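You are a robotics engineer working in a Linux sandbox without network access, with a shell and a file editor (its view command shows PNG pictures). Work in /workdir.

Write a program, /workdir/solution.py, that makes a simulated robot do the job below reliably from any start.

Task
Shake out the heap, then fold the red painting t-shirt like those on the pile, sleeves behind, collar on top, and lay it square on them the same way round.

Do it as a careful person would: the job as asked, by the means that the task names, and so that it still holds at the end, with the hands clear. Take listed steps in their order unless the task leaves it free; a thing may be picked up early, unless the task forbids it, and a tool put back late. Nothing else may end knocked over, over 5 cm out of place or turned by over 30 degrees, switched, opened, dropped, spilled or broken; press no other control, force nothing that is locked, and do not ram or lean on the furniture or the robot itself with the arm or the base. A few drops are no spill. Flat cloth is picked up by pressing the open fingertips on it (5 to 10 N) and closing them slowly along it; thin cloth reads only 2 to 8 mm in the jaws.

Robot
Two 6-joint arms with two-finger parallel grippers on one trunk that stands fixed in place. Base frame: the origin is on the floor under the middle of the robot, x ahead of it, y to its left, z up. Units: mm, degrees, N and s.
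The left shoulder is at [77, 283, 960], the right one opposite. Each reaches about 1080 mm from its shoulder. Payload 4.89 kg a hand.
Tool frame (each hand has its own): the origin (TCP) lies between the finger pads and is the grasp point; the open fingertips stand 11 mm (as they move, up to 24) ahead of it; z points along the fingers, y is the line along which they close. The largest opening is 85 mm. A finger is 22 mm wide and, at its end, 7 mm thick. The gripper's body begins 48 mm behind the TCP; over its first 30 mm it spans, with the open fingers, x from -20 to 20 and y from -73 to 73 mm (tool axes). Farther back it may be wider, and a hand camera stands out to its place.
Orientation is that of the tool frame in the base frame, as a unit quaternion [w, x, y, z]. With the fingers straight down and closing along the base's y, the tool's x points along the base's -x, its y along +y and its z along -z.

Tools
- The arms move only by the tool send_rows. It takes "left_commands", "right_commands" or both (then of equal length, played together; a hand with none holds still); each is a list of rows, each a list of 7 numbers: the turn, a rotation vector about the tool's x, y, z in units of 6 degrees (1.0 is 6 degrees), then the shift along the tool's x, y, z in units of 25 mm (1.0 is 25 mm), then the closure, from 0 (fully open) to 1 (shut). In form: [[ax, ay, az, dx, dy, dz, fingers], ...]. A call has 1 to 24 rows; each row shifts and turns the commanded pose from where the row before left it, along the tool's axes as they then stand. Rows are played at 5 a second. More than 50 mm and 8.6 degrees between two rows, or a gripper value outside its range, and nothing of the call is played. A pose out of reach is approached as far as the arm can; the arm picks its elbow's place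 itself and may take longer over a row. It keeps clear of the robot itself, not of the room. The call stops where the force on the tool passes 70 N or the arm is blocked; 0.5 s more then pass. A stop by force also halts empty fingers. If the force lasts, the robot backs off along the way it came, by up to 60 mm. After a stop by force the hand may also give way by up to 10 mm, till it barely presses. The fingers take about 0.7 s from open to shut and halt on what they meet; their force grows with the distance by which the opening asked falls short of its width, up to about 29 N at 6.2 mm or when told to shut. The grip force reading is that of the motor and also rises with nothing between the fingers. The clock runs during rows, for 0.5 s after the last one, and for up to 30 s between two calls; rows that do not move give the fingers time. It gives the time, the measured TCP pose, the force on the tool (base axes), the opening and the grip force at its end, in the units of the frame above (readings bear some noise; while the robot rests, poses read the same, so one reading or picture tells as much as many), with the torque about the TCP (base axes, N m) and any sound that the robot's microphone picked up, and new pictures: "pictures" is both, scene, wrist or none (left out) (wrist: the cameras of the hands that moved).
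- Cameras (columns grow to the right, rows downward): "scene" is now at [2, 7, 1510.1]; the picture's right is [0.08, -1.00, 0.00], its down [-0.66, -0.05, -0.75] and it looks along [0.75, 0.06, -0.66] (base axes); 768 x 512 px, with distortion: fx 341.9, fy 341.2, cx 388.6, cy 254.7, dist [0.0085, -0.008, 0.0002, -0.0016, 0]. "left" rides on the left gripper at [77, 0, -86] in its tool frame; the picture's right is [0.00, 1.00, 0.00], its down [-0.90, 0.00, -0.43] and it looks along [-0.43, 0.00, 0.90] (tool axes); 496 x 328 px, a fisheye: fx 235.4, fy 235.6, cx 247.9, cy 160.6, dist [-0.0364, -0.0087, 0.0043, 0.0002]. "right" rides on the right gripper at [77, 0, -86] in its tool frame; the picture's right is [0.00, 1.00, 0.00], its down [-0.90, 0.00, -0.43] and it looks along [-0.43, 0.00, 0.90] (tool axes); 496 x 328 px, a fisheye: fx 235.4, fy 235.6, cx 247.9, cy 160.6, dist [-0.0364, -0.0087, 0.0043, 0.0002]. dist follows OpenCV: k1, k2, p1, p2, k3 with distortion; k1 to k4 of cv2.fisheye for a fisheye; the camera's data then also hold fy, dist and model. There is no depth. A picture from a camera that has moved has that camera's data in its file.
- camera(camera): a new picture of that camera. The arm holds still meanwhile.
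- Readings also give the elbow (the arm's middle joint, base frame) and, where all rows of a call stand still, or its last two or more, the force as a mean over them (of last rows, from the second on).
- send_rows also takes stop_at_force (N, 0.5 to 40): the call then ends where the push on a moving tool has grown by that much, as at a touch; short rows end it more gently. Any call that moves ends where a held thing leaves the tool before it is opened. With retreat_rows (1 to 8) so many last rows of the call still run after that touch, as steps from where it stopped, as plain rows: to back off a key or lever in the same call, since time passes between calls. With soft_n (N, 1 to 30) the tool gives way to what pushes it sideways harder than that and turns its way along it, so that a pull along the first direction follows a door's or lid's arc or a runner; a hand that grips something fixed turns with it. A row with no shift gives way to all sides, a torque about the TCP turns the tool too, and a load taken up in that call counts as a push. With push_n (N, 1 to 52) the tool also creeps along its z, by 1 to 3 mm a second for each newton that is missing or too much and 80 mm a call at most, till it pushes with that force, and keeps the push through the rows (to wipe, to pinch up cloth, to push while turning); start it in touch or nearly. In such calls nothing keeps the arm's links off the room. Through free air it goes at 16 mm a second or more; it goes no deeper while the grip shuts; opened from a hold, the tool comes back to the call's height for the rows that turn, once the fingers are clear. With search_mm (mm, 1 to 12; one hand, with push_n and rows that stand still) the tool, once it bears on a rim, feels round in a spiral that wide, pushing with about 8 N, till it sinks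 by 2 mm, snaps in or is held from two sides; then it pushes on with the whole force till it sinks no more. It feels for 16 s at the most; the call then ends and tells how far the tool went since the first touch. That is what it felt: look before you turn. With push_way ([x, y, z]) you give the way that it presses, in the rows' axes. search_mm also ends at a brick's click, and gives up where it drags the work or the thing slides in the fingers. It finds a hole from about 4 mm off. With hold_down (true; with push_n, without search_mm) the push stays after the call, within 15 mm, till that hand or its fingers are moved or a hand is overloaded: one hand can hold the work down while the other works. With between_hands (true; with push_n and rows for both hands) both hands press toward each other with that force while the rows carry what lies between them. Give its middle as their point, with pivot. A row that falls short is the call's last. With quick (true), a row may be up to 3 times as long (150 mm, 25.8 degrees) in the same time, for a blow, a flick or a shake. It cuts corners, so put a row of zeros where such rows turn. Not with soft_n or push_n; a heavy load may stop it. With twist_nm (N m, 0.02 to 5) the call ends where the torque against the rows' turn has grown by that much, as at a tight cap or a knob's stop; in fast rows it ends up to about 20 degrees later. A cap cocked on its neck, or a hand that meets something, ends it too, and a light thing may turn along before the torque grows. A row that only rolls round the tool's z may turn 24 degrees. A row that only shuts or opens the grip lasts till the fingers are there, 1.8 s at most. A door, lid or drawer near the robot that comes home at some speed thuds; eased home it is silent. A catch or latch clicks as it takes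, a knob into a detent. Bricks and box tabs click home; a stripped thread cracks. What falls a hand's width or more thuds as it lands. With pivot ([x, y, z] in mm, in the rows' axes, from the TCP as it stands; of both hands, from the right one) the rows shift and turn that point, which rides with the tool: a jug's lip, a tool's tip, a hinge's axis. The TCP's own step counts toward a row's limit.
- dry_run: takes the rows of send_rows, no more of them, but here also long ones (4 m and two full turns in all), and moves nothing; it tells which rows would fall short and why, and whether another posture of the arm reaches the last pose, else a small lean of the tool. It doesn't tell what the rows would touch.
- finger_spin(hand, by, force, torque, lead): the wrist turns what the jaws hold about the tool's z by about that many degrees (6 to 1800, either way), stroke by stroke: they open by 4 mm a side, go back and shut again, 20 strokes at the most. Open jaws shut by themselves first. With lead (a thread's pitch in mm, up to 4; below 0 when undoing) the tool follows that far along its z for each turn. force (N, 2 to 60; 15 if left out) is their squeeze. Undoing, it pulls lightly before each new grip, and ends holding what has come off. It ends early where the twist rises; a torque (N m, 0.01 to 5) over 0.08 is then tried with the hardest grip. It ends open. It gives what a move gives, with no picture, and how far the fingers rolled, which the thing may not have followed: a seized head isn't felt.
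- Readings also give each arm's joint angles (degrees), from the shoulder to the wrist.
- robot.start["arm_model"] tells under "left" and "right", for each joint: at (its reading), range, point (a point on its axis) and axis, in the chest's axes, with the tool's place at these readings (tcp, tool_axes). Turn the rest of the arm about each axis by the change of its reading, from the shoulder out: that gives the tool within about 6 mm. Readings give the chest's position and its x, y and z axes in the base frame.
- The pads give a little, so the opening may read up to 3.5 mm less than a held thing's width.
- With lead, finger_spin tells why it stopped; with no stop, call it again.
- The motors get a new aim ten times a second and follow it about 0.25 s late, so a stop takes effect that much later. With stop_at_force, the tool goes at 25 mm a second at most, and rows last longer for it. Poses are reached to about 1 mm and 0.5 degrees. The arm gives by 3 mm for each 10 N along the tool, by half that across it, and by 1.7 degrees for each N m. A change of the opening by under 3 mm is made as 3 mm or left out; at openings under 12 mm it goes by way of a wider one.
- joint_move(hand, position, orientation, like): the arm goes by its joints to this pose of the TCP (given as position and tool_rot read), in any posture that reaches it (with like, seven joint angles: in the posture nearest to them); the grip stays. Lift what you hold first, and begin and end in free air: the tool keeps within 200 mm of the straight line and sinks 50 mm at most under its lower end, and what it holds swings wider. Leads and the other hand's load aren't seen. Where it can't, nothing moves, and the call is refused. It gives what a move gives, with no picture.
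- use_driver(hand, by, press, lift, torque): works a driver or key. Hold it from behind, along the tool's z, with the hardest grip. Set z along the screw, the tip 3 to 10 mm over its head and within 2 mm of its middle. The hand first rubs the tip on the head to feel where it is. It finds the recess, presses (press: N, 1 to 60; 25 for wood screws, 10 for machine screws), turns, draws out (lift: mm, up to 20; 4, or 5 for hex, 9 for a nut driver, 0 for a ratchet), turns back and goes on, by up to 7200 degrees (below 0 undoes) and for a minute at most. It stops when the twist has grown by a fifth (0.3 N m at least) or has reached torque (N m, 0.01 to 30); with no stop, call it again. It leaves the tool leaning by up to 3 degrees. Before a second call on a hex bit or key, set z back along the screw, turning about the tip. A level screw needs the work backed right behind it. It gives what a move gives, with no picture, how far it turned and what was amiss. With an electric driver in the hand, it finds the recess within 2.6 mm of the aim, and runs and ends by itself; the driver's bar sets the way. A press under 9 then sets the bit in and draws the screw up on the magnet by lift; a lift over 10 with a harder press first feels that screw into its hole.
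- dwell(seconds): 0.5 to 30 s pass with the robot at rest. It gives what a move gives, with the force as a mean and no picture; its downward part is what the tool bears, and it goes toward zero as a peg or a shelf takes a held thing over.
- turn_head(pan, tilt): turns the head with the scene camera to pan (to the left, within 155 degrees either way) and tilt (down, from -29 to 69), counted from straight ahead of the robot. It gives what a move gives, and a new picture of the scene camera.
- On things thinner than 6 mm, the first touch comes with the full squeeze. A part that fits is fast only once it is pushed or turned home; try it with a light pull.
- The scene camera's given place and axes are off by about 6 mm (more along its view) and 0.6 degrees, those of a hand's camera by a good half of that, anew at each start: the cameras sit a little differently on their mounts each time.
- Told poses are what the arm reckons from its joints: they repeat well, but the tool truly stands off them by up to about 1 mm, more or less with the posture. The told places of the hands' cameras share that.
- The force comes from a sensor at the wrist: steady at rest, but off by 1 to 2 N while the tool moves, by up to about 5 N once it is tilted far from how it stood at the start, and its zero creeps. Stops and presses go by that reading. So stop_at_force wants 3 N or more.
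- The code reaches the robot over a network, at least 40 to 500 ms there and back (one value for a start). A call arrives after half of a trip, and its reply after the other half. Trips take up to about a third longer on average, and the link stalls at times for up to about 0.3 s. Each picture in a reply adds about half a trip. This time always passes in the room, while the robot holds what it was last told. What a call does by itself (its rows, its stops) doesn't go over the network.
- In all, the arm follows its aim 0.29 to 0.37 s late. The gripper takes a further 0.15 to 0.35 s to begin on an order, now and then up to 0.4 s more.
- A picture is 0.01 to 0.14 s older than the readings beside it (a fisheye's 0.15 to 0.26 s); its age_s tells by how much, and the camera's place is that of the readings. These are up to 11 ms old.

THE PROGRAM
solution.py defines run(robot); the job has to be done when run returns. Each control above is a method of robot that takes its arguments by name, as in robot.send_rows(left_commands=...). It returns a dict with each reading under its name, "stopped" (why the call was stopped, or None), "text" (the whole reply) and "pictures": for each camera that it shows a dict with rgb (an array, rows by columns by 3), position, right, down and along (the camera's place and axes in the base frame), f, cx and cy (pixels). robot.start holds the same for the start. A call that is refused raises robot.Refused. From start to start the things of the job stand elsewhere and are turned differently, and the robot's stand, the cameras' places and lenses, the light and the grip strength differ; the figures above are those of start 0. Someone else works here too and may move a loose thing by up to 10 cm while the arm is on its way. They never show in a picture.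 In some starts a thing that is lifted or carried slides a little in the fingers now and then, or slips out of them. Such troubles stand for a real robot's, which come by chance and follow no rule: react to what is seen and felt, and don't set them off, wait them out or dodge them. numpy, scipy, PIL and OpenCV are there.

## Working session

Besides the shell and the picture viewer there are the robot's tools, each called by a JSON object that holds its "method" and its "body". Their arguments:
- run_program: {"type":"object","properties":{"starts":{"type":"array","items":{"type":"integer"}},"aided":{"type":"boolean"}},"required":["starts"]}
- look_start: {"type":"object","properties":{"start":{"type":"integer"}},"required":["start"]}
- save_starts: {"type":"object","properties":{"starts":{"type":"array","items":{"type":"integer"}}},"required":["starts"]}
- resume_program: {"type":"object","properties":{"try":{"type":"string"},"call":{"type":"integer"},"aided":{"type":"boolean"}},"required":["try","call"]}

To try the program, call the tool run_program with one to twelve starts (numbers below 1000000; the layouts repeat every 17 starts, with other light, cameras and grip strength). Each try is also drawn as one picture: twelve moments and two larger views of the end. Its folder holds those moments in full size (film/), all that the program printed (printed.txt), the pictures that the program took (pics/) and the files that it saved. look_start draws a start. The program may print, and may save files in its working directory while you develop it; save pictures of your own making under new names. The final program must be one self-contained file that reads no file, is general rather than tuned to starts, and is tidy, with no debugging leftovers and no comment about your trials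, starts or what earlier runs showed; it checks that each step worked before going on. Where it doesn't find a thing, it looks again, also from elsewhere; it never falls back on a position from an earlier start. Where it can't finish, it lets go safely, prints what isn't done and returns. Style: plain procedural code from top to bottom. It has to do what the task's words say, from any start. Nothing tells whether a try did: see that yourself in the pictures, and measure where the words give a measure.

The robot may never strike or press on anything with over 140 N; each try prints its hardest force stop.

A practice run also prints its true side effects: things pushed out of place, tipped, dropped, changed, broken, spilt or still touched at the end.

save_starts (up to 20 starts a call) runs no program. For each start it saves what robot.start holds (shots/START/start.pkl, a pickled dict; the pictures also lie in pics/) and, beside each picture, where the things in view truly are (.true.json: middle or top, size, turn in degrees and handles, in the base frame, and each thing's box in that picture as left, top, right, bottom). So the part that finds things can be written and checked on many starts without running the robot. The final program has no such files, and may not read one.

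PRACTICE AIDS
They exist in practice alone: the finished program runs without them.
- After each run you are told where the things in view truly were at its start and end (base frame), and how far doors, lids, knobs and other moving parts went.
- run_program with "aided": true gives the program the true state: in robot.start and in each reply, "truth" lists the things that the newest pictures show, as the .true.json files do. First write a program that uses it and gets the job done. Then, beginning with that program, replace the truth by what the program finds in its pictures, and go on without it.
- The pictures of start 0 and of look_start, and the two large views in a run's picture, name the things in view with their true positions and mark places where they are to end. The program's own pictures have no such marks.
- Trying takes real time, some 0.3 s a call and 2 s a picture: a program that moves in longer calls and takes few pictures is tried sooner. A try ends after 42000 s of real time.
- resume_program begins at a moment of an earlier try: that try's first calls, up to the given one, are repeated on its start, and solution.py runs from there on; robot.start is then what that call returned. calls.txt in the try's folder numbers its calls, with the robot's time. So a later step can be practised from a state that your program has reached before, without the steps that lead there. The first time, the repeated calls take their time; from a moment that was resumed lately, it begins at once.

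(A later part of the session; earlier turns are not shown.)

```bash
cd /workdir; sed -n 460,920p solution.py
```

```text
        neck = (cells @ way(angle + turn) > size[0] / 2 - 85.0) & (abs(cells @ way(angle + turn + 90.0)) < 70.0)
        ends.append((np.mean(seams[neck]) if neck.any() else 0.0, wrap(angle + turn), size))
    (second, _, _), (best, angle, size) = sorted(ends)[-2:]
    return dict(middle=middle, angle=angle, clear=best > 1.4 * second, length=size[0], width=size[1], tint=tint)


def off_pile(cells):
    """How far these points lie outside the pile's outline; below zero on it."""
    pile = S['pile']
    return np.maximum(abs((cells - pile['middle']) @ way(pile['angle'])) - pile['length'] / 2,
                      abs((cells - pile['middle']) @ way(pile['angle'] + 90.0)) - pile['width'] / 2)


def pile_showing(picture, cloth):
    """The area of the pile's top shirt that shows well outside the red one."""
    view = from_above(picture, S['pile_top'] - 5.0)
    red, yellow, _ = tints(view)
    alike = (view.max(axis=2) > 20) & (np.hypot(red - S['pile']['tint'][0], yellow - S['pile']['tint'][1]) < 0.25)
    return np.sum(alike & morph(cloth, cv2.MORPH_DILATE, 80.0) & ~morph(cloth, cv2.MORPH_DILATE, 14.0)) * CELL ** 2


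def beyond(point, angle):
    """The cells that lie beyond this point toward this heading."""
    ahead = way(angle)
    return (GRID_X[:, None] - point[0]) * ahead[0] + (GRID_Y - point[1]) * ahead[1] > 0


def on_table(cloth):
    return cloth & (GRID_X[:, None] > 8.0) & (GRID_Y > 8.0)


def corner(cloth, angle):
    """The cloth's farthest point toward this heading, and the heading in which that part points."""
    cells = points(cloth)
    reach = cells @ way(angle)
    tip = cells[reach > reach.max() - 4.0].mean(axis=0)
    near = cells[np.linalg.norm(cells - tip, axis=1) < 60.0]
    return tip, heading(tip - near.mean(axis=0))


def loose_end(cloth):
    """The end of the largest part that sticks out of a heap, and its heading."""
    cells = points(cloth)
    body = morph(cloth, cv2.MORPH_OPEN, 50.0)
    lobe = largest(morph(cloth & ~body, cv2.MORPH_OPEN, 8.0))
    if not body.any() or lobe.sum() * CELL ** 2 < 500.0:
        middle = cells.mean(axis=0)
        return corner(cloth, heading(cells[np.argmax(np.linalg.norm(cells - middle, axis=1))] - middle))
    part = points(lobe)
    middle = part.mean(axis=0)
    angle = heading(middle - cells[np.linalg.norm(cells - middle, axis=1) < 110.0].mean(axis=0))
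    return middle + way(angle) * np.percentile((part - middle) @ way(angle), 98), angle


def far_edge(cloth):
    """The left and right corner of the cloth's far edge, and how far out and left of its middle the cells lie."""
    left, right = corner(cloth, 45.0)[0], corner(cloth, -45.0)[0]
    cells, angle = points(cloth) - (left + right) / 2, heading(left - right)
    return left, right, cells @ way(angle - 90.0), cells @ way(angle)


def hem_corners(cloth):
    """The left and right corner of the hem, if it lies open at the far side; else None."""
    left, right, out, across = far_edge(cloth)
    width = length(left - right)
    inside = np.sum((out > -170.0) & (out < 5.0) & (abs(across) < width / 2 + 5.0))
    match = inside / (np.sum(out > -170.0) + width * 170.0 / CELL ** 2 - inside + 1.0)
    return (left, right) if 0.8 * HEM < width < 1.07 * HEM and match > 0.84 else None


def sleeve_side(cloth):
    """On which side a sleeve lies at the far edge of a shirt that was swung out: 1 is left, -1 right."""
    left, right, out, across = far_edge(cloth)
    if length(left - right) > HEM:
        # The shirt lies sideways: the notch of the armpit is close to the sleeve.
        armpit = min(range(-145, 146, 10), key=lambda y: np.max(out[abs(across - y) < 6.0], initial=-999.0))
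        return 1 if armpit > 0 else -1
    # It hung by a diagonal: the collar bulges out on one side, and the free sleeve points to the other.
    y = points(cloth)[:, 1]
    middle = np.mean(np.percentile(y, [0.2, 99.8]))
    return 1 if corner(cloth, 0.0)[0][1] - middle > 3.0 * (y.mean() - middle) else -1


def paint_spots(pictures, cloth):
    """How many light spots of paint show on the cloth; they are on the shirt's front."""
    inner = morph(cloth, cv2.MORPH_ERODE, 14.0)
    counts = []
    for picture in pictures:
        view = from_above(picture, 4.0)
        red, light = is_red(view), tints(view)[2]
        if np.sum(inner & red) > 500:
            spots = inner & largest(red) & ~red & (light > np.median(light[inner & red]) + 0.35)
            sizes = cv2.connectedComponentsWithStats(spots.astype(np.uint8))[2][1:, 4] * CELL ** 2
            counts.append(int(np.sum((sizes > 12.0) & (sizes < 900.0))))
    return max(counts, default=0)


def measure(cloth, angle, skip=0.0):
    """A lengthwise cloth that points about this way: the middle of its near end, its heading and
    length, and its left and right edge in slices of 10 mm (distance along, left, right).
    The share skip of its length, at the near end, has no say in where its middle line runs."""
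    cells = points(cloth)
    origin = cells.mean(axis=0)
    for last in (False, False, True):
        along, across = (cells - origin) @ way(angle), (cells - origin) @ way(angle + 90.0)
        middle = along[abs(across) < 80.0]
        near, far = np.percentile(middle, 0.5) - CELL, np.percentile(middle, 99.5) + CELL
        slices = np.array([(x - near, np.max(edge), np.min(edge)) for x in np.arange(near + 15.0, far - 10.0, 10.0)
                           for edge in [across[abs(along - x) < 5.0]] if len(edge)])
        origin = origin + way(angle) * near
        if last:
            return origin, angle, far - near, slices
        slices = slices[int(skip * len(slices)):]
        x, y = slices[:, 0], slices[:, 1:].mean(axis=1)
        i, j = np.triu_indices(len(x), len(x) // 3)
        slope = np.median((y[j] - y[i]) / (x[j] - x[i]))
        origin = origin + way(angle + 90.0) * np.median(y - slope * x)
        angle += np.degrees(np.arctan(slope))


def cloth_shift(picture, cloth, point, level):
    """By how much the outline round this point has to be shifted to match a closer picture,
    and the share of the point's surroundings that the cloth covers in that picture."""
    row, column = np.searchsorted(GRID_X, point[0]), np.searchsorted(GRID_Y, point[1])
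    red = is_red(from_above(picture, level))
    wide = np.pad(red | largest(red), 40)[row + 12:row + 69, column + 12:column + 69].astype(np.float32)
    patch = np.pad(cloth, 40)[row + 20:row + 61, column + 20:column + 61].astype(np.float32)
    steps = np.arange(-8, 9)
    misfit = cv2.matchTemplate(wide, patch, cv2.TM_SQDIFF) / patch.size
    i, j = np.unravel_index(np.argmin(misfit + 0.0007 * (steps[:, None] ** 2 + steps ** 2)), misfit.shape)
    return np.array([steps[i], steps[j], 0.0]) * CELL * (misfit[i, j] < 0.4), wide[10:47, 10:47].mean()


# ---------------------------------------------------------------- handling cloth

def insist(good, fault):
    """A fault is a reason to begin again; in the last attempt it is only reported."""
    if not good and not S['last']:
        raise Trouble(fault)
    if not good:
        print('Not as it should be: %s.' % fault)


def lifted(hands, height=110.0):
    return dict(step=50, **{hand: (at(pose(hand)[0], max(pose(hand)[0][2], height)),) for hand in hands})


def raised(hands, height):
    return dict(step=45, **{hand: (pose(hand)[0] + UP * height,) for hand in hands})


def opened(hands, gap=36.0):
    return dict(rows=1, **{hand: (None, None, closure_for(gap)) for hand in hands})


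def survey(middle, *before, level=4.0):
    """After these legs, look down on the cloth with both hands' cameras, one from each side."""
    views = {hand: looking(hand, middle + [0.0, 215.0 * SIDE[hand], 0.0], 395.0, tilt=0.0) for hand in HANDS}
    reply = move(*before, dict(step=110, **views), dict(rows=1), pictures='wrist')
    pictures = [reply['pictures'][hand] for hand in HANDS]
    return find_cloth(pictures, level), pictures


def peer(point, height, *before):
    """After these legs, take a picture with the left hand's camera over this point."""
    views = dict(left=looking('left', point, height), right=parked(), step=110)
    return move(*before, views, dict(rows=1), pictures='wrist')['pictures']['left']


def look_for_shirt():
    """The shirt's outline; it is sought where it was last seen, then over the rest of the table."""
    for spot in np.array([S['shirt'] + [40.0, 0.0, 0.0], [250, 250, 0], [250, 650, 0], [500, 400, 0]]):
        picture = peer(np.maximum(spot, [100.0, 150.0, 0.0]), 345.0)
        if largest(is_red(from_above(picture, 10.0))).sum() * CELL ** 2 > 3000.0:
            cloth = find_cloth([picture], 10.0)
            if length(S['shirt'] - spot) > 110.0:
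                cloth = find_cloth([peer(np.maximum(S['shirt'], [100.0, 150.0, 0.0]), 345.0)], 10.0)
            return cloth
    raise Trouble('the red shirt is not on the table')


def pinch_pose(hand, point, closing, gap, level, inward):
    """The pose with both fingertips on the cloth, turned and leaning as little as the reach needs.
    Close to the other hand or to the arm's own base, the fingers lean toward it, so that the wrist stays away."""
    aim = bearing(hand, point) + 180.0 * (distance(hand, point) < 310.0) if inward is None else inward
    poses = []
    for aside in (0.0, 15.0, -15.0, 30.0, -30.0, 45.0, -45.0, 60.0, -60.0, 90.0):
        yaw = handy_yaw(hand, point, closing + aside)
        toward = yaw if abs(wrap(yaw - aim)) < 90.0 else yaw + 180.0
        for angle in range(0 if inward is None else 9, 49, 3):
            rot = lean(toward, angle) * down(yaw)
            place = at(point, level + 11.0 * np.sin(np.radians(angle))) - rot.apply([0, 0, finger_length(gap)])
            if distance(hand, place - rot.apply([0, 0, 242.0])) >= 310.0 and \
                    all(arm_balls(hand, place - rot.apply([0, 0, back]), rot) is not None for back in (-15.0, 110.0)):
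                poses.append((0.6 * abs(aside) + angle, aside, place, rot))
                break
    if not poses:
        raise Trouble('the cloth is out of reach of the %s hand' % hand)
    return min(poses, key=lambda each: each[0])[1:]


def inward_headings(places):
    """For hands that work close together, the heading from each to the other."""
    if len(places) < 2 or length(places['left'] - places['right']) > 230.0:
        return dict.fromkeys(places)
    return dict(left=heading(places['right'] - places['left']), right=heading(places['left'] - places['right']))


def press_and_shut(hands):
    """Press the open fingertips on the cloth and close them along it; they shut fully as they lift it."""
    still = np.zeros(3)
    send({hand: [(still, still, closure_for(15.0))] for hand in hands}, push_n=7.5)
    send({hand: [(still, pose(hand)[1].inv().apply(UP * rise), 1.0) for rise in PINCH_LIFT] for hand in hands})


def into_cloth(cloth, point):
    """The way from this point, near an edge, toward more cloth."""
    cells = points(cloth)
    return unit(cells[np.linalg.norm(cells - point, axis=1) < 70.0].mean(axis=0) - point)


def pinch(cloth, targets, gap=45.0, level=4.0, **others):
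    """Pinch up the cloth at hand: (point, closing heading). Tells by how much each hand is turned aside."""
    inward = inward_headings({hand: point for hand, (point, _) in targets.items()})
    aside = {}
    for attempt, gap in enumerate((gap, gap + 12.0, gap + 22.0)):
        poses = {hand: pinch_pose(hand, *target, gap, level, inward[hand]) for hand, target in targets.items()}
        above = {hand: (place - rot.apply([0, 0, 110.0]), rot, closure_for(gap))
                 for hand, (_, place, rot) in poses.items()}
        again = [opened(targets, gap), lifted(targets, level + 66.0)] if attempt else []
        reply = move(*again, dict(step=110, **above, **others), dict(rows=1), pictures='wrist')
        near, touch = {}, {}
        for hand, (aside[hand], place, rot) in poses.items():
            shift, covered = cloth_shift(reply['pictures'][hand], cloth, targets[hand][0], level + 2.0)
            insist(covered > 0.03, 'the cloth is no longer where it was seen')
            near[hand], touch[hand] = (place + shift - rot.apply([0, 0, 16.0]),), (place + shift,)
        move(dict(step=48, **near), dict(step=17, **touch))
        press_and_shut(targets)
        targets = {hand: (point + 7.0 * into_cloth(cloth, point), closing)
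                   for hand, (point, closing) in targets.items() if not holds(hand)}
        if not targets:
            return aside
    raise Trouble('the fingers did not catch the cloth')


def holds(hand):
    return 0.8 < S['now'][hand + '_finger_gap'] < 22.0


def check_hold(hands):
    for hand in hands:
        if not holds(hand):
            raise Trouble('the cloth slipped from the %s hand' % hand)


def fingertips(hand):
    point, rot = pose(hand)
    return at(point + rot.apply([0, 0, finger_length(0.0)]), 0.0)


def let_go():
    """Bring what the hands hold down onto the table, open them and lift them."""
    high = [hand for hand in HANDS if holds(hand) and pose(hand)[0][2] > 140.0]
    if high:
        hands = HANDS if length(pose('left')[0] - pose('right')[0]) < 520.0 else high
        shift = [S['near'] + 170.0, 265.0, 0.0] - np.mean([pose(hand)[0] for hand in hands], axis=0)
        over = {hand: pose(hand)[0] + at(shift, 0.0) for hand in hands}
        move(dict(step=60, **{hand: (point,) for hand, point in over.items()}),
             dict(step=60, **{hand: (at(point, 140.0),) for hand, point in over.items()}))
    move(opened(HANDS, 50.0), lifted(HANDS, 200.0))


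def side_by_side(middle, angle, span, yaws, tilt=0.0, **pace):
    """A leg that puts the hands on either side of this point, across this heading."""
    return dict(**pace, **{hand: (middle + way(angle + 90.0) * SIDE[hand] * span / 2,
                                  lean(angle, tilt) * down(yaws[hand]))
                           for hand in HANDS})


def carried_yaws(middle, angle, span):
    """The yaws with which the hands hold the cloth as they do now, when they stand across this heading."""
    turn = wrap(angle + 90.0 - heading(pose('left')[0] - pose('right')[0]))
    yaws = {}
    for hand in HANDS:
        easy = easy_yaw(hand, middle + way(angle + 90.0) * SIDE[hand] * span / 2)
        yaws[hand] = easy + np.clip(wrap(yaw_of(hand) + turn - easy), -145.0, 145.0)
    return yaws


def laying_poses(ends, toward, yaws, level, tilt, stroke):
    """The poses in which to let go of edges that were drawn toward this heading: the fingers
    point back along the cloth, as far as the arms allow."""
    inward, poses = inward_headings(ends), {}
    for hand, end in ends.items():
        upright = down(yaws[hand]) if inward[hand] is None else lean(inward[hand], 10.0) * down(yaws[hand])
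        last = at(end + way(toward) * stroke, level + 30.0)
        for angle in np.arange(tilt, -1.0, -5.0):
            rot = lean(toward + 180.0, angle) * upright
            back = last - rot.apply([0, 0, 85.0])
            if min(distance(each, last - rot.apply([0, 0, 266.0])) for each in HANDS) > 320.0 \
                    and arm_balls(hand, back, rot) is not None and kept_clear(hand, back, rot)[0] > back[0] - 10.0:
                break
        rot = lean(bearing(hand, end), lean_to_reach(hand, last - way(bearing(hand, end)) * 8.0, rot)) * rot
        slant = np.degrees(split(rot)[0].magnitude())
        poses[hand] = (at(end, level + 0.4 * slant) - rot.apply([0, 0, finger_length(0.0)]), rot)
    return poses


def stroke_and_leave(poses, stroke):
    """Legs that let go of the edges, stroke them flat and withdraw the fingers."""
    return [opened(poses), dict(step=18, **{hand: (place + stroke,) for hand, (place, _) in poses.items()}),
            dict(step=45, **{hand: (place + stroke - rot.apply([0, 0, 85.0]),)
                             for hand, (place, rot) in poses.items()})]


def turn_over(ends, toward, height, aside, level, tilt):
    """Carry the held edges over in an arc to their ends. Gives the legs that leave them there."""
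    finals = laying_poses(ends, toward, {hand: yaw_of(hand) - 2.0 * aside[hand] for hand in ends}, level, tilt, STROKE)
    legs = []
    for t in np.arange(1, 10) / 9:
        s = 0.5 * t + 0.25 * (1 - np.cos(np.pi * t))
        arch = UP * height * max(np.sin(np.pi * t), 0.0) ** 0.8
        legs.append(dict(step=100))
        for hand, (place, rot) in finals.items():
            start = pose(hand)[0] - UP * sum(PINCH_LIFT)
            turning = Slerp([0, 1], Rotation.concatenate([pose(hand)[1], rot]))
            legs[-1][hand] = (start + (place - start) * s + arch, turning(s))
    move(*legs)
    check_hold(ends)
    return stroke_and_leave(finals, way(toward) * STROKE)


# ---------------------------------------------------------------- sliding the pile

def curve(start, end, toward, step):
    """Poses (point, heading) between two, moving always toward their heading plus this angle."""
    size = length(end[0] - start[0])
    knots = np.array([start[0], start[0] + way(start[1] + toward) * size / 3,
                      end[0] - way(end[1] + toward) * size / 3, end[0]])
    poses = []
    for t in np.linspace(0.0, 1.0, int(size / step) + 2):
        point = np.array([(1 - t) ** 3, 3 * t * (1 - t) ** 2, 3 * t * t * (1 - t), t ** 3]) @ knots
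        speed = np.array([(1 - t) ** 2, 2 * t * (1 - t), t * t]) @ np.diff(knots, axis=0)
        poses.append((point, start[1] + wrap(heading(speed) - toward - start[1])))
    return poses


def outline(middle, angle, along, across):
    return np.array([middle + way(angle) * along * i / 2 + way(angle + 90.0) * across * j / 2
                     for i, j in ((1, 1), (1, 0), (1, -1), (-1, -1), (-1, 0), (-1, 1))])


def pile_size():
    """The length and width of the shirts on the pile; their rounded rims add to what the camera measures."""
    return np.array([S['pile']['length'] + 19.0, S['pile']['width'] + 10.0])


def pile_pose():
    return S['pile']['middle'], S['pile']['angle']


def nearest_quarter(angle, expected):
    """This heading, turned by quarter turns to lie nearest to the expected one."""
    return expected + (angle - expected + 45.0) % 90.0 - 45.0


def shirt_pose(cloth, angle):
    """The middle and heading of the folded shirt, which points about this way."""
    middle, turned = rectangle(points(cloth))[:2]
    return middle, nearest_quarter(turned, angle)


def see_pile(picture):
    """Note where the pile is now. Once the red shirt hides it, it is followed by that shirt."""
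    if S['load']:
        offset, turn = S['load']
        middle, angle = shirt_pose(find_cloth([picture], S['pile_top'] + 10.0), S['pile']['angle'] + turn)
        S['pile'].update(middle=middle - spin(angle).apply(offset), angle=angle - turn)
        return
    pile = find_pile(picture, S['pile_top'] - 10.0)
    for aside in ([0.0, 150.0, 0.0], [0.0, -150.0, 0.0], [0.0, 350.0, 0.0]):
        pile = pile or find_pile(peer(S['pile']['middle'] + aside, 400.0), S['pile_top'] - 10.0)
    if pile is None:
        raise Trouble('lost sight of the pile')
    S['pile'].update(middle=pile['middle'], angle=nearest_quarter(pile['angle'], S['pile']['angle']))


def push_pile(poses, toward):
    """Slide the pile through these poses with the open left fingers and look at it. Gives that picture."""
    half = (S['pile']['width'] if toward % 180.0 else S['pile']['length']) / 2 + 14.0
    start = poses[0][0] - way(poses[0][1] + toward) * half
    turn = 0.0 if abs(wrap(poses[0][1] + toward - easy_yaw('left', start))) < 155.0 else 180.0

    def behind(middle, angle, back, z, step):
        rot = lean(angle + toward, 8.0) * down(angle + toward + turn)
        tips = at(middle - way(angle + toward) * (half + back), z + 4.5)
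        return dict(left=(tips - rot.apply([0, 0, finger_length(85.0)]), rot, 0.0), step=step)

    move(behind(*poses[0], 35.0, 150.0, 110), behind(*poses[0], 35.0, 25.0, 45), behind(*poses[0], 30.0, 0.0, 15))
    move(behind(*poses[0], 0.0, 0.0, 15), *[behind(*each, 0.0, 0.0, 48) for each in poses[1:]])
    S['pile'].update(middle=poses[-1][0], angle=poses[-1][1])
    picture = peer(poses[-1][0], 420.0, behind(*poses[-1], 25.0, 10.0, 28), behind(*poses[-1], 35.0, 150.0, 60))
    see_pile(picture)
    return picture


def way_to_packet(start, fold, angle):
    """The poses through which the pile slides sideways to just before the fold; None if there is no room."""
    size = pile_size() + 10.0
    ways = []
    for gap in range(40, 161, 10):
        goal = fold - way(angle) * (gap + size[0] / 2)
        poses = curve(start, (goal, angle), -90.0, 40.0)
        corners = np.concatenate([outline(*each, *size) for each in poses]) - fold
        beside = corners[abs(corners @ way(angle + 90.0)) < 140.0]
        bend = np.max(abs(np.diff([each[1] for each in poses]))) / 40.0
        hands = [distance(hand, goal - way(angle) * 125.0 + way(angle + 90.0) * 100.0 * SIDE[hand]) for hand in HANDS]
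        supported = min(point[0] for point, _ in poses) > 55.0
        if supported and np.max(beside @ way(angle)) < -15.0 and bend < 0.27 and (gap == 40 or min(hands) > 310.0):
            ways.append((gap + 300.0 * bend, poses))
    return min(ways, key=lambda each: each[0])[1] if ways else None


def fetch_pile(fold, angle):
    """Slide the pile to just before the folded shirt, where both hands reach it."""
    left_at = S['pile']['middle']
    see_pile(peer(left_at, 400.0))
    if S['home'] is None or length(S['pile']['middle'] - left_at) > 40.0:
        S['home'] = pile_pose()
    S['away'] = True
    for _ in range(4):
        now = pile_pose()
        if abs((now[0] - fold) @ way(angle + 90.0)) < 45.0:
            return
        for shift in (0, -30, 30, -60, 60, -90, 90, -120, 120, -150, -180):
            start = now[0] + way(now[1]) * shift, now[1]
            poses = way_to_packet(start, fold, angle)
            if poses:
                break
        else:
            raise Trouble('there is no room to slide the pile')
        toward = -90.0 if shift == 0 else 0.0 if shift > 0 else 180.0
        if shift:
            poses = curve(now, (start[0] + way(now[1] + toward) * 15.0, now[1]), toward, 40.0)
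        push_pile(poses, toward)
    raise Trouble('the pile did not slide')


def return_pile():
    """Slide the pile back to where it was. Gives the last picture of it, if it had to be moved."""
    home, picture = S['home'], None
    for tolerance in (24.0, 24.0, 24.0, 30.0, 36.0, 42.0):
        now = pile_pose()
        off, turn = home[0] - now[0], wrap(home[1] - now[1])
        if length(off) < tolerance:
            S['away'] = False
            return picture
        along, across = off @ way(now[1] + turn / 2), off @ way(now[1] + turn / 2 + 90.0)
        toward = 90.0 * np.sign(across) if abs(across) > min(abs(along), 100.0) else 90.0 - 90.0 * np.sign(along)
        far, aside = off @ way(now[1] + turn / 2 + toward), off @ way(now[1] + turn / 2 + toward + 90.0)
        turn = np.clip(turn, -far / 6.0, far / 6.0)
```

```bash
cd /workdir; sed -n 920,1367p solution.py
```

```text
        turn = np.clip(turn, -far / 6.0, far / 6.0)
        aside = np.clip(aside, -far * far / 2000.0, far * far / 2000.0)
        ahead = now[1] + turn / 2 + toward
        goal = now[0] + way(ahead) * far + way(ahead + 90.0) * aside, now[1] + turn
        picture = push_pile(curve(now, goal, toward, 40.0), toward)
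    raise Trouble('the pile did not slide back')


# ---------------------------------------------------------------- finding the work

def near_line():
    """The nearest line across the table on which both hands can work in comfort."""
    for x in np.arange(35.0, 300.0, 5.0):
        line = [np.array([x, y, 0.0]) for y in range(40, 481, 40)]
        if all(distance(hand, point) > 300.0 for hand in HANDS for point in line) and \
                S['turn'].inv().apply(line[0])[0] + S['origin'][0] > 295.0:
            break
    return x


def find_work():
    """Find the table with the heap on it, and raise the hands over it."""
    set_frame(0.0, [0.0, 0.0, 0.0], 1e4)
    picture = call('camera', camera='scene')['pictures']['scene']
    table = find_table(picture)
    for pan, tilt in ((0, 50), (-30, 45), (30, 45), (-60, 40), (60, 40)):
        if table is None:
            picture = call('turn_head', pan=pan, tilt=tilt)['pictures']['scene']
            table = find_table(picture)
    if table is None:
        raise Trouble('found no table with a red shirt on it')
    set_frame(*table)
    S.update(heap=points(find_cloth([picture], 50.0)), near=near_line())
    move(dict(step=70, **{hand: (at(pose(hand)[0] - [30.0, 0.0, 0.0], 270.0),) for hand in HANDS}))


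def study_pile():
    """Find the pile, feel how high the table and the pile are, and note its size and where its collar is."""
    for y in (650.0, 950.0, 350.0):
        pile = find_pile(peer(np.array([220.0, y, 0.0]), 400.0), 36.0)
        if pile:
            break
    else:
        raise Trouble('found no pile of folded shirts')
    spots = [pile['middle'] + aside for aside in ([60.0, -235.0, 0.0], [-50.0, -235.0, 0.0], [235.0, 0.0, 0.0])]
    bare = max(spots, key=lambda spot: min(np.min(np.linalg.norm(S['heap'] - spot, axis=1)), 60.0))
    felt = feel_height(bare, 0.0) - 2.0
    insist(felt < 15.0, 'something lay where the table was felt')
    set_frame(S['heading'], S['origin'] + UP * felt, S['wall'])
    S['pile_top'] = feel_height(pile['middle'], 40.0) + 2.0
    for height in (400.0, 360.0, 440.0):
        closer = find_pile(peer(pile['middle'], height, lifted(['left'], 150.0)), S['pile_top'] - 10.0)
        pile = closer or pile
        if closer and closer['clear']:
            break
    S['pile'] = pile


def choose_place():
    """Where the neck of the flat shirt is to lie, and the heading of its hem: on the table,
    beside the pile, and neither too far from the arms nor too near them."""
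    necks = np.array([[x, y, 0.0] for x in range(10, 281, 10) for y in range(220, 391, 10)])
    pile, places = S['pile'], []
    for angle in range(-32, 13, 4):
        def spot(along, across):
            return necks + way(angle) * along + way(angle + 90.0) * across

        def reach(along, across):
            return np.array([np.linalg.norm((spot(along, across * SIDE[hand]) - S['base'][hand])[:, :2], axis=1)
                             for hand in HANDS])

        far = np.maximum(reach(440.0, 155.0), reach(488.0, 85.0)).max(axis=0)
        near = reach(-35.0, 100.0).min(axis=0)
        lead = (pile['middle'] - spot(70.0, 0.0)) @ way(0.75 * angle + 0.25 * pile['angle'])
        shoulders = np.minimum(spot(48.0, -155.0)[:, 0], spot(48.0, 155.0)[:, 0])
        hem = spot(456.0, -175.0)[:, 1]
        excesses = [(far - 880.0, 0.5), (far - 1020.0, 3), (far - 1050.0, 20),   # too far from an arm
                    (430.0 - near, 0.5), (325.0 - near, 20), (265.0 - reach(-80.0, 155.0).min(axis=0), 20),   # too near
                    (lead - 10.0, 1), (-50.0 - lead, 0.5), (necks[:, 1] - 350.0, 3),   # awkward for sliding the pile
                    (35.0 - shoulders, 10), (92.0 - spot(70.0, 0.0)[:, 0], 10),   # over the near edge
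                    (25.0 - hem, 10), (-hem, 8), (20.0 - spot(100.0, -235.0)[:, 1], 5),   # over the right edge
                    (spot(500.0, 85.0)[:, 0] + 100.0 - S['wall'], 3)]   # close to the wall
        for tip in ((40.0, 220.0), (134.0, 260.0), (217.0, 207.0), (456.0, 175.0)):
            excesses.append((45.0 - off_pile(spot(*tip)), 5))   # close to the pile
        cost = sum(np.maximum(excess, 0.0) * weight for excess, weight in excesses)
        cost += 2.0 * abs(angle) + 1.5 * abs(angle - pile['angle'])
        places.append((cost.min(), necks[np.argmin(cost)], float(angle)))
    return min(places, key=lambda place: place[0])[1:]


# ---------------------------------------------------------------- shaking out and spreading

def some_tip(cloth):
    """A tip by which the left hand can lift the shirt however it lies: at the collar, if that is known."""
    cells = points(morph(on_table(cloth), cv2.MORPH_ERODE, 14.0))
    reach = np.linalg.norm((cells - S['base']['left'])[:, :2], axis=1)
    cells = cells[(reach > 320.0) & (reach < 980.0) & (abs(off_pile(cells) - 5.0) > 38.0)]
    if not len(cells):
        raise Trouble('no part of the shirt can be taken')
    outward = cells - S['shirt']
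    point = cells[np.argmax(np.linalg.norm(outward, axis=1) if S['collar'] is None else outward @ way(S['collar']))]
    return point + unit(point - S['shirt']) * 12.0, heading(point - S['shirt'])


def take_tip(cloth, tip, angle):
    point = tip - way(angle) * 22.0
    level = S['pile_top'] + 6.0 if off_pile(point) < 0.0 else 5.0
    pinch(cloth, dict(left=(point, angle + 90.0)), gap=60.0, level=level, right=parked())
    S.update(untouched=False, collar=None, load=None)


def take_tips(cloth, tips):
    pinch(cloth, {hand: (tip - way(angle) * 24.0, angle + 90.0) for hand, (tip, angle) in zip(HANDS, tips)},
          gap=50.0, level=5.0)


def shake_out(cloth, tip):
    """Lift the shirt by this tip, shake it and lay it down as a rope. Gives its outline and its two ends."""
    take_tip(cloth, *tip)
    spot = np.array([S['near'] + 130.0, 260.0, 0.0])
    ends = [np.array([x, y, 0.0]) for x in range(60, 300, 10) for y in range(55, 96, 10)]
    end = min(ends, key=lambda end: end[0] + 2.0 * end[1]
              + 999.0 * (min(distance(hand, end) for hand in HANDS) < 320.0))
    start = np.array([412.0, end[1] + np.sqrt(600.0 ** 2 - (412.0 - end[0]) ** 2), 0.0])
    ahead = unit(end - start)
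    rot = down(bearing('left', spot) + np.clip(wrap(yaw_of('left') - bearing('left', spot)), -60.0, 60.0))
    held = pose('left')[0]
    clear = at(held, 500.0) if off_pile(held) < 0.0 else at(held * 0.6 + spot * 0.4, 250.0)
    shakes = [dict(left=(at(spot, z),), step=149) for z in (465.0, 605.0, 465.0, 605.0, 465.0, 585.0)]
    move(dict(left=(clear,), step=70), dict(left=(at(spot, 585.0), rot), step=90))
    move(*shakes)
    move(dict(left=(at(start, 585.0), lean(0.0, 25.0) * rot), step=65))
    check_hold(['left'])
    descent = (20.0, 535.0, 25.0, 55), (280.0, 330.0, 10.0, 70), (480.0, 130.0, 0.0, 75), (600.0, 38.0, 0.0, 55)
    move(*[dict(left=(at(start + ahead * far, z), lean(0.0, tilt) * rot), step=step) for far, z, tilt, step in descent])
    check_hold(['left'])
    away = dict(left=(at(start * 0.6 + end * 0.4, 260.0),), step=120)
    cloth = survey((start + end) / 2, opened(['left']), lifted(['left']), away)[0]
    return cloth, [corner(on_table(cloth), heading(ahead * sign)) for sign in (-1.0, 1.0)]


def swing_and_lay(middle):
    """Lift the cloth by both hands, swing it out and lay it down beyond the hands. Then look at it."""
    span = min(length(pose('left')[0] - pose('right')[0]) - 10.0, 385.0)
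    yaws = carried_yaws(middle, 0.0, span)

    def both(ahead, z, tilt, **pace):
        return side_by_side(middle + [ahead, 0.0, z], 0.0, span, yaws, tilt, **pace)

    top, fast, out = 423.0, dict(step=149, turn=25), 285.0
    while out > 200.0 and any(distance(hand, both(out, top, 0.0)[hand][0]) > 980.0 for hand in HANDS):
        out -= 5.0
    move(raised(HANDS, 18.0), both(out, top, 30.0, step=70))
    check_hold(HANDS)
    move(both(out - 285.0, top, 0.0, rows=2, **fast), dict(rows=1),
         both(out, top + 10.0, 30.0, rows=2, **fast), dict(rows=2),
         both(out - 50.0, 297.0, 25.0, **fast), both(out * 0.55, 175.0, 16.0, **fast),
         both(out * 0.25, 80.0, 8.0, **fast), both(0.0, 34.0, 0.0, step=35))
    check_hold(HANDS)
    return survey(middle + [200.0, 0.0, 0.0], opened(HANDS), lifted(HANDS))


def draw_nearer(cloth, hem, hand):
    """Draw the shirt by its side toward this arm, so that the hand reaches its corner of the hem. Then look at it."""
    tip, outward = hem[HANDS.index(hand)], heading(hem[0] - hem[1]) - 90.0
    pinch(cloth, {hand: (tip - way(outward) * 150.0 - way(outward + 90.0) * SIDE[hand] * 20.0, outward + 90.0)})
    pull = unit(way(outward) + way(bearing(hand, tip))) * (distance(hand, tip) - REACH + 65.0)
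    move(dict(step=25, **{hand: (pose(hand)[0] - pull - UP * 10.0,)}))
    return survey(S['shirt'], opened([hand]), lifted([hand]))


def spread_out(cloth, tips):
    """Swing the shirt out by two tips, and take new hold till its hem lies open at the far side."""
    middle = np.array([S['near'], 265.0, 0.0])
    middle[0] -= np.clip(distance('right', middle + [300.0, -210.0, 0.0]) - 950.0, 0.0, 20.0)
    for _ in range(5):
        take_tips(cloth, tips)
        cloth, pictures = swing_and_lay(middle)
        hem = hem_corners(cloth)
        for i, hand in enumerate(HANDS):
            if hem and distance(hand, hem[i]) > REACH:
                cloth, pictures = draw_nearer(cloth, hem, hand)
                hem = hem_corners(cloth)
        if hem:
            return cloth, pictures, hem
        side = sleeve_side(cloth)
        tips = [corner(on_table(cloth), side * angle) for angle in (25.0, -105.0)][::side]
    raise Trouble('the hem did not come to lie open')


def lay_flat(cloth, hem):
    """Lift the shirt by both corners of its hem, shake it and lay it down smooth, collar first."""
    neck, angle = choose_place()
    across = unit(hem[0] - hem[1])
    outward = heading(across) - 90.0
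    pinch(cloth, {hand: (point - across * SIDE[hand] * 20.0 - way(outward) * 13.0, outward)
                  for hand, point in zip(HANDS, hem)})
    span = length(pose('left')[0] - pose('right')[0])
    yaws = carried_yaws(neck + way(angle) * 200.0, angle, span)

    def both(along, z, tilt, step):
        return side_by_side(at(neck + way(angle) * along, z), angle, span, yaws, tilt, step=step)

    # The more the hands stand askew, the farther ahead the right wrist has to stay to pass the left elbow.
    askew = max(-angle - 16.0, 0.0)
    shakes = [both(2.5 * askew - 80.0, z, -askew, step)
              for z, step in ((530.0, 70), (430.0, 149), (550.0, 149), (430.0, 149), (530.0, 149))]
    move(raised(HANDS, 18.0), both(170.0, 330.0, 20.0, 70), *shakes, dict(rows=2))
    check_hold(HANDS)
    move(both(askew - 55.0, 465.0, -askew, 70), both(70.0, 398.0, 15.0 - askew, 72), both(208.0, 314.0, 25.0, 82),
         both(355.0, 177.0, 12.0, 70), both(422.0, 75.0, 0.0, 62), both(440.0, 34.0, 0.0, 25))
    check_hold(HANDS)
    cloth, pictures = survey(neck + way(angle) * 230.0, opened(HANDS), lifted(HANDS))
    return cloth, pictures, measure(cloth, angle, 0.52)


def lies_flat(shape):
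    """Whether this is the outline of a smooth t-shirt with its collar at the near end."""
    neck, angle, size, slices = shape
    body, shoulders = abs(slices[slices[:, 0] > 255.0, 1:]), slices[5:9, 1:]
    overhang = neck[0] + slices[5:9, :1] * way(angle)[0] + shoulders * way(angle + 90.0)[0] < 0.0
    return abs(size - BACK) < 28.0 and np.all(abs(body - HEM / 2 - 2.0) < 24.0) \
        and np.all(overhang | (abs(shoulders) > HEM / 2 - 25.0)) and slices[0, 1] - slices[0, 2] < 0.75 * HEM


def open_out():
    """Shake the shirt out and spread it face down with its hem at the far side. Gives its outline and shape."""
    cloth = look_for_shirt()
    tip, shakes = loose_end(cloth), 1
    if not S['untouched'] or distance('left', tip[0]) > REACH:
        # Taken each time by the end that hung lowest, the shirt comes to hang by a sleeve.
        tip, shakes = some_tip(cloth), 3
    for _ in range(2):
        for count in range(1, 6):
            cloth, tips = shake_out(cloth, tip)
            tip = tips[0]
            if count >= shakes and length(tips[0][0] - tips[1][0]) > 0.93 * BACK:
                break
        for _ in range(3):
            cloth, pictures, hem = spread_out(cloth, tips)
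            if paint_spots(pictures, cloth) >= 3:
                break
            cloth, pictures, shape = lay_flat(cloth, hem)
            if paint_spots(pictures, cloth) >= 3:
                break
            if lies_flat(shape):
                return cloth, shape
            tips = [corner(on_table(cloth), shape[1] + 110.0 * SIDE[hand]) for hand in HANDS]
        else:
            raise Trouble('the shirt did not come to lie smooth')
        # The front lies up. Shaken out by its other sleeve, the shirt lands the other way up.
        tip, shakes = corner(on_table(cloth), 115.0), 1
    raise Trouble('the shirt did not come to lie face down')


# ---------------------------------------------------------------- folding and stacking

def fold_side(cloth, shape, side, part):
    """Fold the sleeve or the hem of one side of the shirt onto its back."""
    neck, angle, size, slices = shape
    ahead, outward = way(angle), way(angle + 90.0 * side)
    fold = pile_size()[1] / 2 + 7.0
    if part == 'sleeve':
        cells, along = points(cloth) - neck, 128.0
        edge = np.max(cells[abs(cells @ ahead - along) < 8.0] @ outward)
        span = np.max(side * slices[abs(slices[:, 0] - along) < 8.0, 1:])
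        start = neck + ahead * along + outward * (edge - 19.0)
        end = neck + ahead * (along - 12.0) + outward * (2 * fold + 33.0 - span)
    else:
        tip = corner(cloth & beyond(neck + ahead * size * 0.7, angle), angle + 55.0 * side)[0]
        start = tip - outward * 13.0 - ahead * 22.0
        span = np.median(slices[-12:, 1] - slices[-12:, 2]) / 2
        end = neck + ahead * (size - 22.0) + outward * (2 * fold + 10.0 - span)
    inside = max(18.0 - start[1], 0.0) / abs(outward[1])
    start, end = start - outward * inside, end + outward * inside

    def strain(hand):
        reaches = np.array([distance(hand, start), distance(hand, end - outward * 170.0)])
        return np.sum(np.maximum(reaches - 870.0, 0.0) + 10.0 * np.maximum(310.0 - reaches, 0.0)
                      + 0.1 * abs(reaches - 600.0))

    hand = min(HANDS, key=strain)
    aloft = np.array([pose('left')[0][0] - 40.0, max(start[1] + 280.0, end[1] + 380.0), 300.0])
    other = dict(right=parked()) if hand == 'left' else dict(left=(aloft,))
    aside = pinch(cloth, {hand: (start, angle + 90.0)}, **other)
    legs = turn_over({hand: end}, angle - 90.0 * side, 22.0 + 0.2 * length(end - start), aside, 17.0, 35.0)
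    return survey(neck + ahead * size / 2, *legs, level=8.0)[0]


def fold_sides(cloth, shape):
    """Fold both sides with their sleeves onto the back, so that a strip as wide as the pile is left."""
    S['collar'] = shape[1] + 180.0
    for side in (-1, 1):
        for part in ('sleeve', 'hem'):
            cloth = fold_side(cloth, shape, side, part)
    shape = measure(cloth, shape[1])
    _, _, size, slices = shape
    width = np.median(slices[:24, 1] - slices[:24, 2])
    bulge = np.max(abs(slices[:, 1:]), axis=1) - width / 2
    insist(size > BACK - 40.0 and abs(width - pile_size()[1]) < 27.0
           and np.max(bulge[:24]) < 18.0 and np.max(bulge) < 30.0,
           'the sides are not folded in evenly')
    return cloth, shape


def near_corners(cloth, shape, inset):
    """For each hand, a point just inside the corner of the cloth's near end."""
    origin, angle, _, slices = shape
    ahead, left = way(angle), way(angle + 90.0)
    cells, corners = points(cloth) - origin, {}
    for hand, edge in zip(HANDS, np.median(slices[1:6, 1:], axis=0)):
        across = SIDE[hand] * np.clip(abs(edge) - 22.0, 76.0, 98.0)
        along = np.percentile(cells[abs(cells @ left - across) < 12.0] @ ahead, 1.0) + inset
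        corners[hand] = origin + left * across + ahead * along
    return corners


def check_packet(cloth, angle, slack=0.0):
    """Check that the folded shirt has the pile's size and that nothing sticks out. Gives its shape."""
    shape = measure(cloth, angle)
    _, _, size, slices = shape
    sides = abs(np.median(slices[:, 1:], axis=0))
    insist(np.all(abs([size, sides.sum()] - pile_size()) < 26.0 + slack),
           'the folded shirt is not the size of those on the pile')
    insist(np.all(abs(slices[:, 1:]) < sides + 15.0 + slack / 2)
           and cloth.sum() * CELL ** 2 > 0.86 * size * sides.sum(),
           'the folded shirt is not square, or something sticks out of it')
    return shape


def fold_in_half(cloth, shape):
    """Carry the shoulders over the hem, so that the shirt gets the pile's length with its collar on top."""
    origin, angle = shape[:2]
    ahead, left = way(angle), way(angle + 90.0)
    grips = near_corners(cloth, shape, 18.0)
    aside = pinch(cloth, {hand: (point, angle) for hand, point in grips.items()}, gap=52.0, level=8.0)
    S['collar'] = angle
    far = 2 * pile_size()[0] + 7.0
    ends = {hand: fingertips(hand) + ahead * (far - 2 * (point - origin) @ ahead) + left * SIDE[hand] * 4.0
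            for hand, point in grips.items()}
    back = 0.0
    while any(distance(hand, end + ahead * (STROKE - back)) > 1072.0 for hand, end in ends.items()):
        back += 10.0
    if back:
        move(dict(step=30, **{hand: (pose(hand)[0] - ahead * (back + 10.0),) for hand in HANDS}))
    legs = turn_over({hand: end - ahead * back for hand, end in ends.items()}, angle, 102.0, aside, 28.0, 20.0)
    cloth = find_cloth([peer(origin + ahead * (far * 0.75 - back), 380.0, *legs)], 16.0)
    return cloth, check_packet(cloth, angle, slack=8.0)


def lift_onto_pile(cloth, shape):
    """Lift the folded shirt by both corners of its fold and lay it, collar first, on the pile before it."""
    fold, angle, size, _ = shape
    pinch(cloth, {hand: (point, angle) for hand, point in near_corners(cloth, shape, 20.0).items()},
          gap=55.0, level=12.0)
    middle, last = pile_pose()
    packet = fold + way(angle) * (size / 2 - 14.0)
    ends = {hand: middle + spin(last - angle).apply(fingertips(hand) - packet + way(angle + 90.0) * SIDE[hand] * 6.0)
            for hand in HANDS}
    yaws = {hand: yaw_of(hand) + last - angle for hand in HANDS}
    finals = laying_poses(ends, last + 180.0, yaws, S['pile_top'] + 14.0, 0.0, 30.0)
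    start, end = at(pose('left')[0] + pose('right')[0], 0.0) / 2, at(finals['left'][0] + finals['right'][0], 0.0) / 2
    path, far = curve((start, angle), (end, last), 180.0, 5.0), length(end - start)
    legs = []
    for togo, height in ((far - 8.0, 0), (240, 90), (230, 180), (195, 182), (130, 148), (60, 86), (12, 24)):
        t = max(1.0 - togo / far, 0.03)
        point, course = path[int(t * (len(path) - 1))]
        legs.append(dict(step=70 if legs else 45))
        for hand, (place, rot) in finals.items():
            turning = Slerp([0, 1], Rotation.concatenate([pose(hand)[1], rot]))
            aside = spin(course - angle).apply(pose(hand)[0] - start) * (1 - t)
            aside += spin(course - last).apply(place - end) * t
            legs[-1][hand] = (at(point + aside, place[2] + height), turning(t))
    move(*legs[:4])
    check_hold(HANDS)
    move(*legs[4:], dict(step=20, **finals))
    check_hold(HANDS)
    return peer(middle, 430.0, *stroke_and_leave(finals, way(last + 180.0) * 30.0))


def check_stack(picture):
    """Check that the folded shirt lies square on the pile, and note how it lies."""
    cloth = find_cloth([picture], S['pile_top'] + 10.0)
    middle, angle = shirt_pose(cloth, S['pile']['angle'])
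    offset, turn = spin(-angle).apply(middle - S['pile']['middle']), angle - S['pile']['angle']
    check_packet(cloth, angle)
    insist(np.max(abs(offset)) + abs(turn) < 20.0 and pile_showing(picture, cloth) < 1200.0,
           'the shirt does not lie square on the pile')
    S['load'] = offset, turn


def clear_up():
    """Let go. If the pile is not in its place, take the shirt off it and slide it back."""
    let_go()
    if not S['away']:
        return
    cloth = look_for_shirt()
    if np.min(off_pile(points(cloth))) < 15.0:
        take_tip(cloth, *some_tip(cloth))
        spot = at([min(S['pile']['middle'][0] + 330.0, S['wall'] - 200.0), 270.0], 0.0)
        rot = lean(0.0, 25.0) * down(yaw_of('left'))
        move(dict(left=(at(pose('left')[0], 480.0), rot), step=70),
             dict(left=(at(spot - [50.0, 0.0, 0.0], 480.0),), step=70))
        move(dict(left=(at(spot, 90.0),), step=70), opened(['left'], 60.0), dict(left=(at(spot, 220.0),)))
        S['shirt'] = spot
    see_pile(peer(S['pile']['middle'], 400.0))
    return_pile()


def do_job():
    if S['pile'] is None:
        study_pile()
    cloth, shape = open_out()
    cloth, shape = fold_sides(cloth, shape)
    cloth, shape = fold_in_half(cloth, shape)
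    fetch_pile(*shape[:2])
    check_stack(lift_onto_pile(cloth, shape))
    picture = return_pile()
    S['collar'] = S['pile']['angle']
    if picture:
        check_stack(picture)


def run(robot):
    S.update(robot=robot, now=dict(robot.start), untouched=True, collar=None,
             pile=None, home=None, away=False, load=None,
             closure={hand: max(closure_for(robot.start[hand + '_finger_gap']), 0.0) for hand in HANDS})
    troubles = Trouble, robot.Refused, ValueError, IndexError   # the last two: an outline that makes no sense
    try:
        find_work()
    except troubles as trouble:
        print('Nothing is done: %s.' % trouble)
        return
    for attempt in range(ATTEMPTS):
        S['last'] = attempt == ATTEMPTS - 1
        try:
            if attempt:
                clear_up()
            do_job()
            print('The red t-shirt lies folded on the pile.')
            return
        except troubles as trouble:
            print('Attempt %d stopped: %s.' % (attempt + 1, trouble))
    print('Not done: the red t-shirt does not lie neatly folded on the pile.')
    try:
        clear_up()
    except troubles as trouble:
        print('Could not clear up: %s.' % trouble)
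```

```bash
cd /workdir; ls runs | tail -5; ls runs/024* | head -30; d=$(ls -d runs/024*/*315* 2>/dev/null | head -1); echo $d; ls $d $d/pics | head -120; cat dev/pv.py; cat dev/fin.py
```

```text
024_start319
024_start320
024_start321
024_start322
024_start323
runs/024_start312:
calls.txt
film
film.png
pics
printed.txt
solution.py

runs/024_start313:
calls.txt
film
film.png
pics
printed.txt
solution.py

runs/024_start314:
calls.txt
film
film.png
pics
printed.txt
solution.py

runs/024_start315:
calls.txt
film
film.png
pics
printed.txt

# pv.py RUN cols width level box idx,idx,... starts : top views from the pictures of runs without logs (idx counts picture moments, negative from the end)
import sys,json,glob,cv2,numpy as np,mont,ov
sys.path.insert(0,'/workdir'); import solution as M
def load(f):
    p=json.load(open(f)); p['rgb']=cv2.imread(f[:-4]+'png')[:,:,::-1].copy(); p.setdefault('f',p.get('fx'))
    for k in ('position','right','down','along'): p[k]=np.array(p[k],float)
    return p
def moments(run,s):
    d={}
    for f in sorted(glob.glob(f'/workdir/runs/{run}_start{s}/pics/*.json')):
        n,c=f.split('/')[-1][:-5].split('_')[:2]
        if '.' not in c: d.setdefault(int(n),{})[c]=f
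    return [d[k] for k in sorted(d)]
def frame(ms):
    for m in ms:
        if 'scene' in m:
            t=M.find_table(load(m['scene']))
            if t: return t[0],np.array([*t[1][:2],738.]),t[2]
if __name__=='__main__':
    run,cols,w,level,box,idx=sys.argv[1:7]; box=[int(v) for v in box.split(',')]; ims=[]
    for s in sys.argv[7:]:
        ms=moments(run,s); fr=frame(ms); print(s,len(ms))
        for i in idx.split(','):
            r=dict(frame=fr,pictures={c:load(f) for c,f in ms[int(i)].items()})
            im=ov.top(r,float(level),None,box)
            im=cv2.resize(im[:,:,::-1],(int(w),int(int(w)*im.shape[0]/im.shape[1])),interpolation=cv2.INTER_AREA); ims.append(ov.label(im,f'{s} {i}'))
    mont.mont(ims,int(cols),int(w))
# fin.py RUN start:x,y,yaw ...   overlays the true pile outline on the last picture of the left camera
import sys,json,glob,cv2,numpy as np,mont
sys.path.insert(0,'/workdir')
import solution as M
run=sys.argv[1]; ims=[]
for a in sys.argv[2:]:
    s,v=a.split(':'); x,y,yaw=map(float,v.split(',')); yaw+=90
    f=sorted(glob.glob(f'/workdir/runs/{run}_start{s}/pics/*_left.json'))[-1]
    p=json.load(open(f)); p['rgb']=cv2.imread(f[:-4]+'png')[:,:,::-1].copy(); p.setdefault('f',p.get('fx'))
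    M.set_frame(yaw,np.array([x,y,738.])-M.way(yaw)*300-M.way(yaw+90)*300,1e4)
    v=M.from_above(p,50.); c=M.largest(M.morph(M.is_red(v),cv2.MORPH_CLOSE,4.)); P=M.points(c)-[300,300,0]
    m,an,l,w=M.rectangle(P)
    ext=[P[:,0].min()+122-1,P[:,0].max()-122+1,P[:,1].max()-107.5+1,P[:,1].min()+107.5-1]
    t='%s out near %.0f far %.0f L %.0f R %.0f'%(s,-ext[0],ext[1],ext[2],-ext[3]); print(t,'| middle',m[:2].round(),'turn %.1f size %.0f x %.0f'%(an,l,w))
    i0,j0=np.searchsorted(M.GRID_X,300),np.searchsorted(M.GRID_Y,300)
    im=cv2.resize(v[i0-85:i0+86,j0-85:j0+86][::-1,::-1,::-1],(684,684),interpolation=cv2.INTER_CUBIC)
    for g,col in ((0,(0,255,0)),(25,(255,0,0))): cv2.rectangle(im,(int(342-2*(107.5+g)),int(342-2*(122+g))),(int(342+2*(107.5+g)),int(342+2*(122+g))),col,1)
    cv2.putText(im,t,(6,26),0,0.9,(0,0,0),2); ims.append(im)
mont.mont(ims,5,390)ls: cannot access '/pics': No such file or directory
```

```bash
cd /workdir; cat runs/024_start315/printed.txt; cat runs/024_start315/calls.txt | cut -c1-260 | tail -60; ls runs/024_start315/pics | tr '\n' ' '
```

```text
The red t-shirt lies folded on the pile.
26 69.5 s send_rows
27 71.4 s send_rows
28 73.2 s send_rows
29 75.2 s send_rows
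30 77.8 s send_rows
31 81.4 s send_rows
32 86.2 s send_rows
33 88.4 s send_rows
34 90.3 s send_rows
35 92.5 s send_rows
36 95.2 s send_rows
37 96.8 s send_rows
38 100.6 s send_rows
39 104.0 s send_rows
40 107.6 s send_rows
41 110.2 s send_rows
42 112.1 s send_rows
43 114.6 s send_rows
44 116.6 s send_rows
45 119.4 s send_rows
46 123.3 s send_rows
47 125.9 s send_rows
48 127.8 s send_rows
49 129.6 s send_rows
50 131.5 s send_rows
51 134.3 s send_rows
52 139.1 s send_rows
53 142.6 s send_rows
54 144.5 s send_rows
55 146.2 s send_rows
56 149.2 s send_rows
57 151.9 s send_rows
58 155.9 s send_rows
59 158.6 s send_rows
60 160.5 s send_rows
61 162.7 s send_rows
62 164.6 s send_rows
63 167.4 s send_rows
64 171.5 s send_rows
65 173.6 s send_rows
66 175.5 s send_rows
67 177.7 s send_rows
68 180.3 s send_rows
69 183.3 s send_rows
70 187.6 s send_rows
71 190.3 s send_rows
72 193.4 s send_rows
73 197.2 s send_rows
74 200.0 s send_rows
75 202.7 s send_rows
76 204.6 s send_rows
77 207.7 s send_rows
78 209.7 s send_rows
79 212.0 s send_rows
80 214.6 s send_rows
81 218.3 s send_rows
82 222.5 s send_rows
83 223.7 s send_rows
84 227.4 s send_rows
85 231.0 s send_rows
000_left.json 000_left.png 000_right.json 000_right.png 000_scene.json 000_scene.png 001_scene.json 001_scene.png 003_left.json 003_left.png 003_right.json 003_right.png 010_left.json 010_left.png 010_right.json 010_right.png 012_left.json 012_left.png 012_right.json 012_right.png 013_left.json 013_left.png 013_right.json 013_right.png 025_left.json 025_left.png 025_right.json 025_right.png 026_left.json 026_left.png 026_right.json 026_right.png 035_left.json 035_left.png 035_right.json 035_right.png 036_left.json 036_left.png 036_right.json 036_right.png 045_left.json 045_left.png 045_right.json 045_right.png 046_left.json 046_left.png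 046_right.json 046_right.png 056_left.json 056_left.png 056_right.json 056_right.png 058_left.json 058_left.png 058_right.json 058_right.png 064_left.json 064_left.png 064_right.json 064_right.png 066_left.json 066_left.png 066_right.json 066_right.png 072_left.json 072_left.png 072_right.json 072_right.png 074_left.json 074_left.png 074_right.json 074_right.png 080_left.json 080_left.png 080_right.json 080_right.png 081_left.json 081_left.png 081_right.json 081_right.png 088_left.json 088_left.png 088_right.json 088_right.png 089_left.json 089_left.png 089_right.json 089_right.png 095_left.json 095_left.png 095_right.json 095_right.png 097_left.json 097_left.png 097_right.json 097_right.png 100_left.json 100_left.png 100_right.json 100_right.png 102_left.json 102_left.png 102_right.json 102_right.png 109_left.json 109_left.png 109_right.json 109_right.png 114_left.json 114_left.png 114_right.json 114_right.png 
```

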